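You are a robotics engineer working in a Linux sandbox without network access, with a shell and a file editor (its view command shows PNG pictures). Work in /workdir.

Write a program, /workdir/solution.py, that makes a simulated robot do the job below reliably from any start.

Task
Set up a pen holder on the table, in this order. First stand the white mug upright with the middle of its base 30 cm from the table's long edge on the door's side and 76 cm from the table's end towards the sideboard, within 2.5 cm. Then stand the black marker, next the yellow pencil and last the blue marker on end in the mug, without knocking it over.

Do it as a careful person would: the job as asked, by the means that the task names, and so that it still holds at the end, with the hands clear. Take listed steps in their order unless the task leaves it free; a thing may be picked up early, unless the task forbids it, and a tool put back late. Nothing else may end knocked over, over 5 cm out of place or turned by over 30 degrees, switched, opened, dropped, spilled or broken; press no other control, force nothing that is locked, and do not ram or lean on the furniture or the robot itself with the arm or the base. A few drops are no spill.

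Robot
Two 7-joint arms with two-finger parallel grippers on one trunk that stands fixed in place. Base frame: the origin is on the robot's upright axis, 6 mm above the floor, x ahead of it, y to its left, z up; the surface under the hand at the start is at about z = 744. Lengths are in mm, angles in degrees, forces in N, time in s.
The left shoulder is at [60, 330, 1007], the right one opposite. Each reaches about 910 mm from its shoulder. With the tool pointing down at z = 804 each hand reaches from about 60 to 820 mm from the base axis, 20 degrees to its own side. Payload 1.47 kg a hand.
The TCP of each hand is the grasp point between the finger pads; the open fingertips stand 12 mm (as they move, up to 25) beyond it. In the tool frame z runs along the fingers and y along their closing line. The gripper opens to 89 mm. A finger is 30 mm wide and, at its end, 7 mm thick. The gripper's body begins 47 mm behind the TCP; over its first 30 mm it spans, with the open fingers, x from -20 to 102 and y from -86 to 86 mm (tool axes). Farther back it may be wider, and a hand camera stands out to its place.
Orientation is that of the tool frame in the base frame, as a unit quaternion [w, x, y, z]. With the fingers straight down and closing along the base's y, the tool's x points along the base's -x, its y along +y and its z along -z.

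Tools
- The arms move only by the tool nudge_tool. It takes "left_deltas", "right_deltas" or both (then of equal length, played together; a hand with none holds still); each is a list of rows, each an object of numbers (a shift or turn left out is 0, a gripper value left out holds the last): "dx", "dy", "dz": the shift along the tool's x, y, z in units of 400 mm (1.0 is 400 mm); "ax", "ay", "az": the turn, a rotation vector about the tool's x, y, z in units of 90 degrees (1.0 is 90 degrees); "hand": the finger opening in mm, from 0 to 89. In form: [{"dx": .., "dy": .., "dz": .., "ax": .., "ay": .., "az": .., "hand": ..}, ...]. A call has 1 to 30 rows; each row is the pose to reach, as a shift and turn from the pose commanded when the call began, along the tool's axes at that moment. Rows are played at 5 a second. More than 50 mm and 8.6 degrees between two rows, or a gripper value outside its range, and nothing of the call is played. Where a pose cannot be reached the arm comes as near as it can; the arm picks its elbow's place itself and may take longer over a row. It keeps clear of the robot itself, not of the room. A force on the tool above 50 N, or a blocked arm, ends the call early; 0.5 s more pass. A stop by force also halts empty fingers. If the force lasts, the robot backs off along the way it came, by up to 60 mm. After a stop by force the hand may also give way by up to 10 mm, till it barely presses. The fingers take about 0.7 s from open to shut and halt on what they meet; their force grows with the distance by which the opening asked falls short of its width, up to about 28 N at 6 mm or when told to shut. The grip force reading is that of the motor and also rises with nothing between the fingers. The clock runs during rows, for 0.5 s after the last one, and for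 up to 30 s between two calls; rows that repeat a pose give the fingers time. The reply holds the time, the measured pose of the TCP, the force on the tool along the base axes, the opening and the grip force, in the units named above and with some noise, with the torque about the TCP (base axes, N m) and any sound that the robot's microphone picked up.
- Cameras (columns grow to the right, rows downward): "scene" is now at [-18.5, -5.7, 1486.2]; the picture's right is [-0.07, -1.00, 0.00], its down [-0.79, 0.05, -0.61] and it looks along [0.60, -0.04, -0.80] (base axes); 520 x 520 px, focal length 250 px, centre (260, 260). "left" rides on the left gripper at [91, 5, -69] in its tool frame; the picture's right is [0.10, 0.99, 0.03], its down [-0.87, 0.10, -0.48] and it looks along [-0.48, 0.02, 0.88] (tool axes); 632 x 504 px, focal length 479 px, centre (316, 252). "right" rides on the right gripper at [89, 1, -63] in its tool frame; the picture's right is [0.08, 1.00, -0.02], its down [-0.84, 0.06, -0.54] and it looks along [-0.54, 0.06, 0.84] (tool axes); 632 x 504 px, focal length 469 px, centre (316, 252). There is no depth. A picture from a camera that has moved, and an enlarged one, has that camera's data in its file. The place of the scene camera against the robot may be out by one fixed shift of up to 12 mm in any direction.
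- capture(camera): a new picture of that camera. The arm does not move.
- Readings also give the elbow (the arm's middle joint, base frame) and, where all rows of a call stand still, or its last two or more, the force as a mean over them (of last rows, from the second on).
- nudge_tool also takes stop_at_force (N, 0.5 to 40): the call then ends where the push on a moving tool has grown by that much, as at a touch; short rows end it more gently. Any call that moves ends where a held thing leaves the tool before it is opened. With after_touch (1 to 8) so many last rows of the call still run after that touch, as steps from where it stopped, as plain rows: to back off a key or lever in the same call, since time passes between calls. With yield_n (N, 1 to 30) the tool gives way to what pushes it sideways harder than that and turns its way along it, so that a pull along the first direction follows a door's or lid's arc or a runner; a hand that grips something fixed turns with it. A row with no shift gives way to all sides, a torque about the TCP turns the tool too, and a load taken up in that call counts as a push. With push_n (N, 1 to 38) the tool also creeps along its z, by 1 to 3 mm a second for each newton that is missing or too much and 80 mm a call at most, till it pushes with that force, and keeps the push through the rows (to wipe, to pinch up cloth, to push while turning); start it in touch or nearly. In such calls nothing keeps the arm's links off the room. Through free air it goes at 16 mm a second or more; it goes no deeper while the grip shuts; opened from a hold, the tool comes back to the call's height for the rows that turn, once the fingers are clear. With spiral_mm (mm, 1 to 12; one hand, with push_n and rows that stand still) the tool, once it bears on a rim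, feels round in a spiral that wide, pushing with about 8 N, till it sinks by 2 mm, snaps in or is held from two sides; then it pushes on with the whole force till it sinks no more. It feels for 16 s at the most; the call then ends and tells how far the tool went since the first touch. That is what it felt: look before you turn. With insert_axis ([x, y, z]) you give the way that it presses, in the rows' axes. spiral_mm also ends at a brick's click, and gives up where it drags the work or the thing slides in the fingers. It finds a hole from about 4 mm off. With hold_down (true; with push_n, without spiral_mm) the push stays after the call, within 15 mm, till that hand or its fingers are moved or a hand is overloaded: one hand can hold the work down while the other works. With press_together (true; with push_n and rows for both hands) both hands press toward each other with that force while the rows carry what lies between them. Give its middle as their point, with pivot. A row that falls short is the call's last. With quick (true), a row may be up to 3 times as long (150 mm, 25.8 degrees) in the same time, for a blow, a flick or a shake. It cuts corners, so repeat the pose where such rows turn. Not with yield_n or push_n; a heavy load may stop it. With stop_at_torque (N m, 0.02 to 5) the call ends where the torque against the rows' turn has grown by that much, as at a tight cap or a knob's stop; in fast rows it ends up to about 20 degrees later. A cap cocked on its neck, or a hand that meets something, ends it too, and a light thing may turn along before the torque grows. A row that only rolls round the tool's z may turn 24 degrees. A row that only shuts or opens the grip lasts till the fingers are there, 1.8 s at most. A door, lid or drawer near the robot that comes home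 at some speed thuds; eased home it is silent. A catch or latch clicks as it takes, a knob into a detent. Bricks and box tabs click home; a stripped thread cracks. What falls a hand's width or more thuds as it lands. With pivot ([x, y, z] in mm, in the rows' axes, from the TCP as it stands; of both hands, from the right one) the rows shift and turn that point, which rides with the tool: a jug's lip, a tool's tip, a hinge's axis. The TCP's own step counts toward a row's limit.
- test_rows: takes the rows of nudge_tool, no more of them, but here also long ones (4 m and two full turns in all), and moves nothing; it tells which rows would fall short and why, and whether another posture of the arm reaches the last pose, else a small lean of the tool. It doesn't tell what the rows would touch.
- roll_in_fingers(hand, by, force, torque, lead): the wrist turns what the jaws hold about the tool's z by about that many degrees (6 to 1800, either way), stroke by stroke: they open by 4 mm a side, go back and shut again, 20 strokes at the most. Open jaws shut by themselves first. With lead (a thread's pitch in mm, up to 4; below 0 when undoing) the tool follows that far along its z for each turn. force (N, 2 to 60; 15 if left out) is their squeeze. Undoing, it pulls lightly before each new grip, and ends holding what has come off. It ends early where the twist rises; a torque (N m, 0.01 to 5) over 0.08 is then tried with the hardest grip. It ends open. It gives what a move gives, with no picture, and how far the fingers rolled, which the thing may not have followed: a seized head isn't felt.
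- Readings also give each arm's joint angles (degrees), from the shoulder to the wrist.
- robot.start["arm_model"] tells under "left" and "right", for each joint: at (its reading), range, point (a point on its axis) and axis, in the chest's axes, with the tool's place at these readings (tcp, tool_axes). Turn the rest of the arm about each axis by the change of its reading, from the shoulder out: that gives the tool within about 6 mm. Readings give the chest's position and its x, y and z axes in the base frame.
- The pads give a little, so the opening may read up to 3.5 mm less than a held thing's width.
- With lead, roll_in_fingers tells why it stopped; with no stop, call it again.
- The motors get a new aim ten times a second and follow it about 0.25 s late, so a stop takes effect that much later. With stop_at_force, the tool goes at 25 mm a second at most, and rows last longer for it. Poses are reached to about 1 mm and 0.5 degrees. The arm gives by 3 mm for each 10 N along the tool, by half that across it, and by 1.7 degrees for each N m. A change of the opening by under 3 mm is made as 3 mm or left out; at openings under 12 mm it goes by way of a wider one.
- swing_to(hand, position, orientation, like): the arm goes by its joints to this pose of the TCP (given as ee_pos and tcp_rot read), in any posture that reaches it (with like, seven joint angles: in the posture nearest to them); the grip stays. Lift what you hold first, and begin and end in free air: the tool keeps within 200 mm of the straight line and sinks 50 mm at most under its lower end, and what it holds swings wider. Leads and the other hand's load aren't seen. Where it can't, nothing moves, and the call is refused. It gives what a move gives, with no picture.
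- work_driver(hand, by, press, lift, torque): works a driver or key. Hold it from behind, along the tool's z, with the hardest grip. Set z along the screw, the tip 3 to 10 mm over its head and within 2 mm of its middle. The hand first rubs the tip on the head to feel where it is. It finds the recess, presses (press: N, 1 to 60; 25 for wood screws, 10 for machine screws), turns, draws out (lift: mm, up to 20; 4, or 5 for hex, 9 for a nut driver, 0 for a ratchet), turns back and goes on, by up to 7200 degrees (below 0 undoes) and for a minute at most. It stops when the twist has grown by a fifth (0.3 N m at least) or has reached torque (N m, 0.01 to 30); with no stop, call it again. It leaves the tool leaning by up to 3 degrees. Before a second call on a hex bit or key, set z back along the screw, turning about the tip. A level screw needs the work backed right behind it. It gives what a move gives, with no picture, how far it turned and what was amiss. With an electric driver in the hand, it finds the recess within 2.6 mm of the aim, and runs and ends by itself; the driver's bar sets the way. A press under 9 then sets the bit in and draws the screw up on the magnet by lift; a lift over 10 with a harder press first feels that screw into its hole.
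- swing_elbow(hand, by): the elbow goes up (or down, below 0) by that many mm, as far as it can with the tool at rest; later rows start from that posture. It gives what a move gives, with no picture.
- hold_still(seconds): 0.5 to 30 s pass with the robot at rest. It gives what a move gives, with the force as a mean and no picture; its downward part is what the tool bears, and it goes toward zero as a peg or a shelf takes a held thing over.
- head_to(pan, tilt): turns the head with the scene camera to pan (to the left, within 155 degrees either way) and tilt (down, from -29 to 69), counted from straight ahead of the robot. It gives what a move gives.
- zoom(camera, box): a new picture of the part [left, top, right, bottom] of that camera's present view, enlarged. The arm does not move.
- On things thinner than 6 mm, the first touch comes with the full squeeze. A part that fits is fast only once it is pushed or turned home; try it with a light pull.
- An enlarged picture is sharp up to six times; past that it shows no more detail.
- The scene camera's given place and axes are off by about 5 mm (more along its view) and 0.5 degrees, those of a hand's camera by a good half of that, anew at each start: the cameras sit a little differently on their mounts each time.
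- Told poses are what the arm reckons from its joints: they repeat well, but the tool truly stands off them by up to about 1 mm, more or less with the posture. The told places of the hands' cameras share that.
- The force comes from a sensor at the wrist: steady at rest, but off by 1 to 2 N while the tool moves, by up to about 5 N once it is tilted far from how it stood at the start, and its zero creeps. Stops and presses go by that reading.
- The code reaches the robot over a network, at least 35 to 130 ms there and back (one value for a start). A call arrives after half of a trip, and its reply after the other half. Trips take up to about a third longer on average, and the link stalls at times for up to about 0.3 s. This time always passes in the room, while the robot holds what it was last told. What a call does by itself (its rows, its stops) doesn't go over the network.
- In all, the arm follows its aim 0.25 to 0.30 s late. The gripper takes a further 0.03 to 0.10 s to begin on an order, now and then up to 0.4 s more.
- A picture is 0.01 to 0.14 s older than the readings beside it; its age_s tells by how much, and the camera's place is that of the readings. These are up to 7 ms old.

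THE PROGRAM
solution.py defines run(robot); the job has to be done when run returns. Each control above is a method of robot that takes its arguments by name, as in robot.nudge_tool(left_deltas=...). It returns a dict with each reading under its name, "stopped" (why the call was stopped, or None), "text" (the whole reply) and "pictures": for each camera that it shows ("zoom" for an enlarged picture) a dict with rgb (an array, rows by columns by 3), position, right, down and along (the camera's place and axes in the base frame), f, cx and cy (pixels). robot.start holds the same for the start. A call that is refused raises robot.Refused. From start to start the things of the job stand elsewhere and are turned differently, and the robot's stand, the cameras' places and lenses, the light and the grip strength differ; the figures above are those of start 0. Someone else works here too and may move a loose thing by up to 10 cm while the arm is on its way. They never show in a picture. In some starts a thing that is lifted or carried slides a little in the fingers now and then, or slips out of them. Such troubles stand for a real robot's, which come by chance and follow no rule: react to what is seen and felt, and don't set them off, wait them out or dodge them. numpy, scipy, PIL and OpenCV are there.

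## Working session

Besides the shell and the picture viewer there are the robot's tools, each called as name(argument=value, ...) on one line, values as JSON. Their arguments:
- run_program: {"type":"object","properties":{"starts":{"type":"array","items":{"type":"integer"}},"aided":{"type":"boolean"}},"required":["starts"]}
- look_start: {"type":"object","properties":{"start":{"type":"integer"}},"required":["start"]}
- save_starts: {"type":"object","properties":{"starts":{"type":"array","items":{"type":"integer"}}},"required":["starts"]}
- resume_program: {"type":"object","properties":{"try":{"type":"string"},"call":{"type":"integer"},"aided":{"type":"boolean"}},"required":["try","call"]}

Start 0 reads:
time: 0.0
left_ee_pos: [384.5, 71.8, 1099.2]
left_tcp_rot: [0.0, 0.0, 1.0, 0.0]
left_contact_force: [0.0, 0.0, 0.0]
left_moment: [0.0, 0.0, 0.0]
left_gripper_width: 88.8
left_gripper_force: 0.0
left_joint angles: [45.5, -12.1, -6.1, 108.0, -1.3, 84.0, -140.4]
left_elbow: [57.1, 341.0, 1304.1]
right_ee_pos: [370.2, -278.2, 1132.5]
right_tcp_rot: [0.0, 0.0, 1.0, 0.001]
right_contact_force: [0.0, 0.0, 0.0]
right_moment: [0.0, 0.0, 0.0]
right_gripper_width: 88.8
right_gripper_force: 0.1
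right_joint angles: [79.0, -47.3, -39.2, 115.2, -28.4, 103.0, -136.9]
right_elbow: [56.9, -520.0, 1236.1]
chest position: [-0.0, -0.1, 1006.9]
chest axes: [[1.0, -0.0001, 0.0], [0.0001, 1.0, 0.0], [0.0, 0.0, 1.0]]
head pan, tilt: [-3.9, 52.8]
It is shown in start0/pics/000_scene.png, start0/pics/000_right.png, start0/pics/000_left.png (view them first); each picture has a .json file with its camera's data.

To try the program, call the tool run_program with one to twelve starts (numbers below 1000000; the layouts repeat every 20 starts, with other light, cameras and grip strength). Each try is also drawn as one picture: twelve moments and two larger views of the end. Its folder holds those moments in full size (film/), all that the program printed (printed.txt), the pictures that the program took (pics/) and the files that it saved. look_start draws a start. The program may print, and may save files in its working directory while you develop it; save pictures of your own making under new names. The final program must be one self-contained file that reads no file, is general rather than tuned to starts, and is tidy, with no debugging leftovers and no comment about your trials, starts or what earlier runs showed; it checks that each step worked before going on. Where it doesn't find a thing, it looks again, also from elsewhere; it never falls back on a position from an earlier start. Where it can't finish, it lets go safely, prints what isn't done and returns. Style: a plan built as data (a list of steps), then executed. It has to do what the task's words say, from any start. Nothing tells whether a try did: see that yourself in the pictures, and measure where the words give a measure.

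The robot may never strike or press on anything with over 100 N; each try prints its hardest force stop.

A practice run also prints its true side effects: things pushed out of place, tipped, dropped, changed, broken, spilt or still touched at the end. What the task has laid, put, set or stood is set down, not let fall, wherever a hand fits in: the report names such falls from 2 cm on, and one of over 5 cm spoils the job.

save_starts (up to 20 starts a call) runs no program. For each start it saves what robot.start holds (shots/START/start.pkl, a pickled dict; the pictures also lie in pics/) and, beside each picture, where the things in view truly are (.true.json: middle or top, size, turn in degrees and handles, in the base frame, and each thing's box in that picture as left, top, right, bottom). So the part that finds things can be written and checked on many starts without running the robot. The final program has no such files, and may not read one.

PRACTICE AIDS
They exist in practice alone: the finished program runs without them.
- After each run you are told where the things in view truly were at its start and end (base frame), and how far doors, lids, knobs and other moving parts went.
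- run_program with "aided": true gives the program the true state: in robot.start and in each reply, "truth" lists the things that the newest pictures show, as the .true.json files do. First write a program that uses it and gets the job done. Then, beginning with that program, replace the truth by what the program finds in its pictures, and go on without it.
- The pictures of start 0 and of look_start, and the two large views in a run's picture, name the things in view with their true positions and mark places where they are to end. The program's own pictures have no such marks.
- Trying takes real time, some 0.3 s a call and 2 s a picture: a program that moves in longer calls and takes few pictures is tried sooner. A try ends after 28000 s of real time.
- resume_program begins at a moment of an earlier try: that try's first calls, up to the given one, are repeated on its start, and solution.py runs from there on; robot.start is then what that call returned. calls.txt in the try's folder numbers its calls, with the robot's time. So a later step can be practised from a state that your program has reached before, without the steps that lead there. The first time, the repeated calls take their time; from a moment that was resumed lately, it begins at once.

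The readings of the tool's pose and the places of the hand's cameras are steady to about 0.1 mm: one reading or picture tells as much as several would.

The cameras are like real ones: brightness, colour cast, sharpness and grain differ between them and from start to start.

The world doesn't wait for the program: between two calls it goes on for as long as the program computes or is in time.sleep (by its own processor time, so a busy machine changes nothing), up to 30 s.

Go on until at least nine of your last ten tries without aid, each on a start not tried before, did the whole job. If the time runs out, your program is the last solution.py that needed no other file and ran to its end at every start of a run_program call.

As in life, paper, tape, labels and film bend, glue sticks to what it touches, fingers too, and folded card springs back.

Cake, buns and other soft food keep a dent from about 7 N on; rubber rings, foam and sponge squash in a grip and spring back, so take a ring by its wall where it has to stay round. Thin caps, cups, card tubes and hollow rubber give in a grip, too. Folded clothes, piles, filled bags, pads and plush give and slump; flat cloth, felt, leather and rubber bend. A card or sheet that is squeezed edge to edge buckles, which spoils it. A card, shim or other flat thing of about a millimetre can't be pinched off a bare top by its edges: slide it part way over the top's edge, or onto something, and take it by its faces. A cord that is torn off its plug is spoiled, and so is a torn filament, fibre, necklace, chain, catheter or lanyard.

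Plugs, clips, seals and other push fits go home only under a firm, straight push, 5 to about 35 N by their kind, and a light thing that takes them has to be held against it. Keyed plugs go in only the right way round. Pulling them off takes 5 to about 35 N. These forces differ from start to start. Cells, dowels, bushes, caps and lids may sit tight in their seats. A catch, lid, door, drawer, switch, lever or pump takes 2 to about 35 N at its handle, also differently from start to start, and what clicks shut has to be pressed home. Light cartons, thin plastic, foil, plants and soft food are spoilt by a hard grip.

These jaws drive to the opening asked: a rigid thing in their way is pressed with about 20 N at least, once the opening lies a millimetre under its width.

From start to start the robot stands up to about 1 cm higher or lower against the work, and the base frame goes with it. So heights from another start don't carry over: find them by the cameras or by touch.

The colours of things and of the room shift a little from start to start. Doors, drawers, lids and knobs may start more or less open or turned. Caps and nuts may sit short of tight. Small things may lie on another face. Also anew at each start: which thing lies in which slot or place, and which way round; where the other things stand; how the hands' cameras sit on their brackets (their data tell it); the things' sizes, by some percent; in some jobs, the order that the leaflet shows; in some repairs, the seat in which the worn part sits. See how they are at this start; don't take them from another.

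```bash
cd /workdir && ls -laR . | head -50 && cat start0/pics/*.json; nproc; free -g; python3 -c "import cv2, scipy, numpy; print(cv2.__version__, scipy.__version__, numpy.__version__)"; python3 --version
```

```text
.:
total 16
drwxr-xr-x  4 agent agent 4096 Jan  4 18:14 .
drwxr-xr-x 22 root  root  4096 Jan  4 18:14 ..
drwxr-xr-x  2 agent agent 4096 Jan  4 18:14 pics
drwxr-xr-x  3 agent agent 4096 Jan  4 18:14 start0

./pics:
total 8
drwxr-xr-x 2 agent agent 4096 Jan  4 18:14 .
drwxr-xr-x 4 agent agent 4096 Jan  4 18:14 ..

./start0:
total 12
drwxr-xr-x 3 agent agent 4096 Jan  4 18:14 .
drwxr-xr-x 4 agent agent 4096 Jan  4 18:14 ..
drwxr-xr-x 2 agent agent 4096 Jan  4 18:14 pics

./start0/pics:
total 1248
drwxr-xr-x 2 agent agent   4096 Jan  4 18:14 .
drwxr-xr-x 3 agent agent   4096 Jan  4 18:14 ..
-rw-r--r-- 1 agent agent    195 Jan  1  1970 000_left.json
-rw-r--r-- 1 agent agent 413491 Jan  1  1970 000_left.png
-rw-r--r-- 1 agent agent    195 Jan  1  1970 000_right.json
-rw-r--r-- 1 agent agent 509549 Jan  1  1970 000_right.png
-rw-r--r-- 1 agent agent    194 Jan  1  1970 000_scene.json
-rw-r--r-- 1 agent agent 330920 Jan  1  1970 000_scene.png
{"position": [293.7, 76.9, 1168.7], "right": [-0.0959, 0.995, -0.0302], "down": [0.8719, 0.0986, 0.4798], "along": [0.4804, 0.0196, -0.8769], "f": 478.6, "cx": 316.0, "cy": 252.0, "age_s": 0.019}{"position": [280.8, -276.9, 1195.4], "right": [-0.0819, 0.9964, 0.0219], "down": [0.8365, 0.0568, 0.545], "along": [0.5418, 0.063, -0.8382], "f": 468.9, "cx": 316.0, "cy": 252.0, "age_s": 0.024}{"position": [-18.5, -5.7, 1486.2], "right": [-0.068, -0.9977, 0.0], "down": [-0.7942, 0.0542, -0.6053], "along": [0.6039, -0.0412, -0.796], "f": 249.9, "cx": 260.0, "cy": 260.0, "age_s": 0.031}2
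               total        used        free      shared  buff/cache   available
Mem:               3           0           3           0           0           3
Swap:              0           0           0
4.12.0 1.16.1 2.3.5
Python 3.13.15
```

View /workdir/start0/pics/000_scene.png

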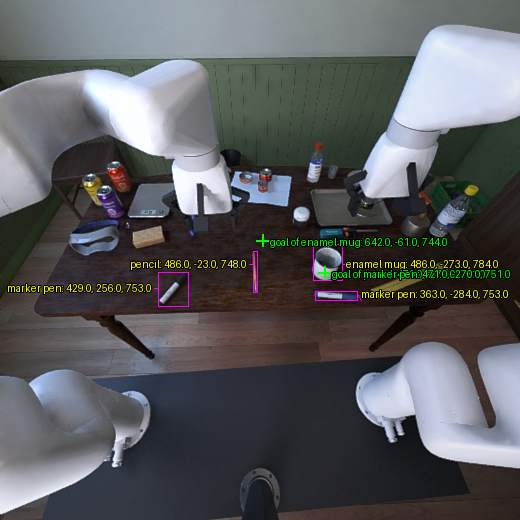

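View /workdir/start0/pics/000_right.png

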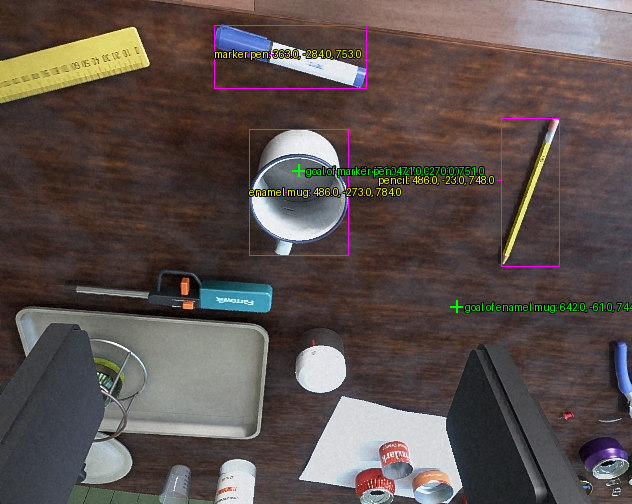

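View /workdir/start0/pics/000_left.png

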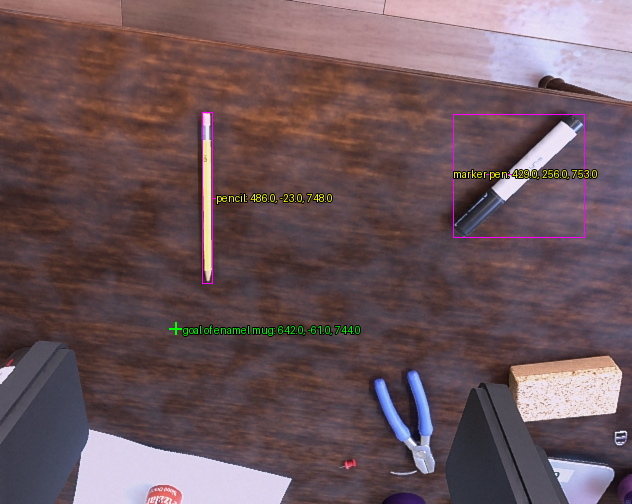

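save_starts(starts=[0,1,2,3,4,5,6,7,8,9,10,11,12,13,14,15,16,17,18,19])

```text
shots/0: start.pkl, pics/000_scene.true.json, pics/000_right.true.json, pics/000_left.true.json
shots/1: start.pkl, pics/000_scene.true.json, pics/000_right.true.json, pics/000_left.true.json
shots/2: start.pkl, pics/000_scene.true.json, pics/000_right.true.json, pics/000_left.true.json
shots/3: start.pkl, pics/000_scene.true.json, pics/000_right.true.json, pics/000_left.true.json
shots/4: start.pkl, pics/000_scene.true.json, pics/000_right.true.json, pics/000_left.true.json
shots/5: start.pkl, pics/000_scene.true.json, pics/000_right.true.json, pics/000_left.true.json
shots/6: start.pkl, pics/000_scene.true.json, pics/000_right.true.json, pics/000_left.true.json
shots/7: start.pkl, pics/000_scene.true.json, pics/000_right.true.json, pics/000_left.true.json
shots/8: start.pkl, pics/000_scene.true.json, pics/000_right.true.json, pics/000_left.true.json
shots/9: start.pkl, pics/000_scene.true.json, pics/000_right.true.json, pics/000_left.true.json
shots/10: start.pkl, pics/000_scene.true.json, pics/000_right.true.json, pics/000_left.true.json
shots/11: start.pkl, pics/000_scene.true.json, pics/000_right.true.json, pics/000_left.true.json
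shots/12: start.pkl, pics/000_scene.true.json, pics/000_right.true.json, pics/000_left.true.json
shots/13: start.pkl, pics/000_scene.true.json, pics/000_right.true.json, pics/000_left.true.json
shots/14: start.pkl, pics/000_scene.true.json, pics/000_right.true.json, pics/000_left.true.json
shots/15: start.pkl, pics/000_scene.true.json, pics/000_right.true.json, pics/000_left.true.json
shots/16: start.pkl, pics/000_scene.true.json, pics/000_right.true.json, pics/000_left.true.json
shots/17: start.pkl, pics/000_scene.true.json, pics/000_right.true.json, pics/000_left.true.json
shots/18: start.pkl, pics/000_scene.true.json, pics/000_right.true.json, pics/000_left.true.json
shots/19: start.pkl, pics/000_scene.true.json, pics/000_right.true.json, pics/000_left.true.json
```

```bash
cd /workdir && ls shots/0 shots/0/pics; cat shots/0/pics/000_scene.true.json; echo; python3 -c "
import pickle
d=pickle.load(open('shots/0/start.pkl','rb'))
for k,v in d.items():
    if k=='pictures':
        for c,p in v.items(): print(c,{a:(b if a!='rgb' else (b.shape,b.dtype)) for a,b in p.items()})
    else: print(repr(k),repr(v))
"
```

```text
shots/0:
pics
start.pkl

shots/0/pics:
000_left.json
000_left.png
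000_left.true.json
000_right.json
000_right.png
000_right.true.json
000_scene.json
000_scene.png
000_scene.true.json
{"time_s": 0.0, "things": [{"name": "enamel mug", "centre": [486.0, -273.0, 784.0], "size": [118.0, 86.0, 80.0], "yaw": -11.0, "tilt": 0, "foot_top_z": [744.0, 824.0], "handles": [[541.0, -284.0, 795.0]], "box": [313, 244, 342, 280]}, {"name": "table top", "top": [807.0, -67.0, 744.0], "size": [1400.0, 420.0], "yaw": -92.0}, {"name": "marker pen", "centre": [429.0, 256.0, 753.0], "size": [135.0, 20.0, 18.0], "yaw": -33.0, "tilt": 0, "foot_top_z": [744.0, 762.0], "box": [158, 272, 188, 306]}, {"name": "pencil", "centre": [486.0, -23.0, 748.0], "size": [172.0, 8.0, 8.0], "yaw": 0.0, "tilt": 0, "foot_top_z": [744.0, 752.0], "box": [253, 251, 257, 292]}, {"name": "marker pen", "centre": [363.0, -284.0, 753.0], "size": [135.0, 20.0, 18.0], "yaw": -100.0, "tilt": 0, "foot_top_z": [744.0, 762.0], "box": [315, 291, 357, 300]}]}
'stopped' None
'text' 'time: 0.0\nleft_ee_pos: [384.5, 71.8, 1099.2]\nleft_tcp_rot: [0.0, 0.0, 1.0, 0.0]\nleft_contact_force: [0.0, 0.0, 0.0]\nleft_moment: [0.0, 0.0, 0.0]\nleft_gripper_width: 88.8\nleft_gripper_force: 0.0\nleft_joint angles: [45.5, -12.1, -6.1, 108.0, -1.3, 84.0, -140.4]\nleft_elbow: [57.1, 341.0, 1304.1]\nright_ee_pos: [370.2, -278.2, 1132.5]\nright_tcp_rot: [0.0, 0.0, 1.0, 0.001]\nright_contact_force: [0.0, 0.0, 0.0]\nright_moment: [0.0, 0.0, 0.0]\nright_gripper_width: 88.8\nright_gripper_force: 0.1\nright_joint angles: [79.0, -47.3, -39.2, 115.2, -28.4, 103.0, -136.9]\nright_elbow: [56.9, -520.0, 1236.1]\nchest position: [-0.0, -0.1, 1006.9]\nchest axes: [[1.0, -0.0001, 0.0], [0.0001, 1.0, 0.0], [0.0, 0.0, 1.0]]\nhead pan, tilt: [-3.9, 52.8]'
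'time' 0.0
'left_ee_pos' [384.5, 71.8, 1099.2]
'left_tcp_rot' [0.0, 0.0, 1.0, 0.0]
'left_contact_force' [0.0, 0.0, 0.0]
'left_moment' [0.0, 0.0, 0.0]
'left_gripper_width' 88.8
'left_gripper_force' 0.0
'left_joint angles' [45.5, -12.1, -6.1, 108.0, -1.3, 84.0, -140.4]
'left_elbow' [57.1, 341.0, 1304.1]
'right_ee_pos' [370.2, -278.2, 1132.5]
'right_tcp_rot' [0.0, 0.0, 1.0, 0.001]
'right_contact_force' [0.0, 0.0, 0.0]
'right_moment' [0.0, 0.0, 0.0]
'right_gripper_width' 88.8
'right_gripper_force' 0.1
'right_joint angles' [79.0, -47.3, -39.2, 115.2, -28.4, 103.0, -136.9]
'right_elbow' [56.9, -520.0, 1236.1]
'chest position' [-0.0, -0.1, 1006.9]
'chest axes' [[1.0, -0.0001, 0.0], [0.0001, 1.0, 0.0], [0.0, 0.0, 1.0]]
'head pan, tilt' [-3.9, 52.8]
scene {'position': array([ -18.5,   -5.7, 1486.2]), 'right': array([-0.068 , -0.9977,  0.    ]), 'down': array([-0.7942,  0.0542, -0.6053]), 'along': array([ 0.6039, -0.0412, -0.796 ]), 'f': 249.9, 'cx': 260.0, 'cy': 260.0, 'age_s': 0.031, 'rgb': ((520, 520, 3), dtype('uint8'))}
right {'position': array([ 280.8, -276.9, 1195.4]), 'right': array([-0.0819,  0.9964,  0.0219]), 'down': array([0.8365, 0.0568, 0.545 ]), 'along': array([ 0.5418,  0.063 , -0.8382]), 'f': 468.9, 'cx': 316.0, 'cy': 252.0, 'age_s': 0.024, 'rgb': ((504, 632, 3), dtype('uint8'))}
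left {'position': array([ 293.7,   76.9, 1168.7]), 'right': array([-0.0959,  0.995 , -0.0302]), 'down': array([0.8719, 0.0986, 0.4798]), 'along': array([ 0.4804,  0.0196, -0.8769]), 'f': 478.6, 'cx': 316.0, 'cy': 252.0, 'age_s': 0.019, 'rgb': ((504, 632, 3), dtype('uint8'))}
'arm_model' {'left': {'at': [45.47, -12.14, -6.11, 108.04, -1.28, 84.03, -140.4], 'range': [[-175.0, 175.0], [-116.0, 118.0], [-175.0, 175.0], [-3.0, 181.0], [-175.0, 175.0], [-95.0, 178.0], [-175.0, 175.0]], 'point': [[60.0, 330.0, 0.0], [60.0, 330.0, 0.0], [16.8, 373.9, 286.5], [56.6, 341.5, 297.4], [326.2, 120.4, 338.9], [326.2, 120.4, 338.9], [384.8, 71.9, 241.9]], 'axis': [[0.0, 0.0, -1.0], [0.7129, 0.7013, 0.0], [0.1475, -0.1499, -0.9776], [0.6359, 0.7715, -0.0224], [-0.766, 0.6344, 0.104], [0.6378, 0.7702, -0.0002], [0.0002, 0.0002, 1.0]], 'slides': [False, False, False, False, False, False, False], 'tcp': [384.7, 71.9, 92.1], 'tool_axes': [[-1.0, 0.0006, 0.0002], [0.0006, 1.0, -0.0002], [-0.0002, -0.0002, -1.0]]}, 'right': {'at': [78.97, -47.26, -39.2, 115.2, -28.42, 103.0, -136.94], 'range': [[-175.0, 175.0], [-116.0, 118.0], [-175.0, 175.0], [-3.0, 181.0], [-175.0, 175.0], [-95.0, 178.0], [-175.0, 175.0]], 'point': [[60.0, -330.0, 0.0], [60.0, -330.0, 0.0], [18.8, -541.2, 198.8], [56.7, -520.5, 228.7], [314.6, -330.4, 372.5], [314.6, -330.4, 372.5], [370.1, -278.4, 275.6]], 'axis': [[0.0, 0.0, 1.0], [-0.9815, 0.1914, 0.0], [-0.1406, -0.7209, 0.6787], [-0.6785, 0.5693, 0.4642], [0.7122, 0.6646, 0.226], [-0.6823, 0.731, 0.0007], [0.0003, 0.0012, -1.0]], 'slides': [False, False, False, False, False, False, False], 'tcp': [370.2, -278.2, 125.8], 'tool_axes': [[-1.0, 0.0005, -0.0003], [0.0005, 1.0, 0.0012], [0.0003, 0.0012, -1.0]]}}
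```

```bash
cd /workdir && mkdir -p dev && cat > dev/mont.py <<'E'
import sys
from PIL import Image, ImageDraw
def mont(files,out,cols=3,scale=1.0,labels=None):
    ims=[Image.open(f).convert('RGB') if isinstance(f,str) else Image.fromarray(f) for f in files]
    ims=[i.resize((int(i.width*scale),int(i.height*scale)),Image.LANCZOS) for i in ims]
    w=max(i.width for i in ims);h=max(i.height for i in ims)
    rows=(len(ims)+cols-1)//cols
    M=Image.new('RGB',(w*cols,h*rows))
    for k,i in enumerate(ims):
        M.paste(i,((k%cols)*w,(k//cols)*h))
        l=labels[k] if labels else (files[k][-34:] if isinstance(files[k],str) else str(k))
        ImageDraw.Draw(M).text(((k%cols)*w+3,(k//cols)*h+3),l,fill=(255,255,0))
    M.save(out)
if __name__=='__main__':
    mont(sys.argv[4:],sys.argv[1],int(sys.argv[2]),float(sys.argv[3]))
E
python3 dev/mont.py dev/m1.png 4 0.9 shots/{1,2,3,4,5,6,7,8,9,10,11,12}/pics/000_scene.png; python3 dev/mont.py dev/m2.png 4 0.9 shots/{13,14,15,16,17,18,19,0}/pics/000_scene.png
```

```text
(no output)
```

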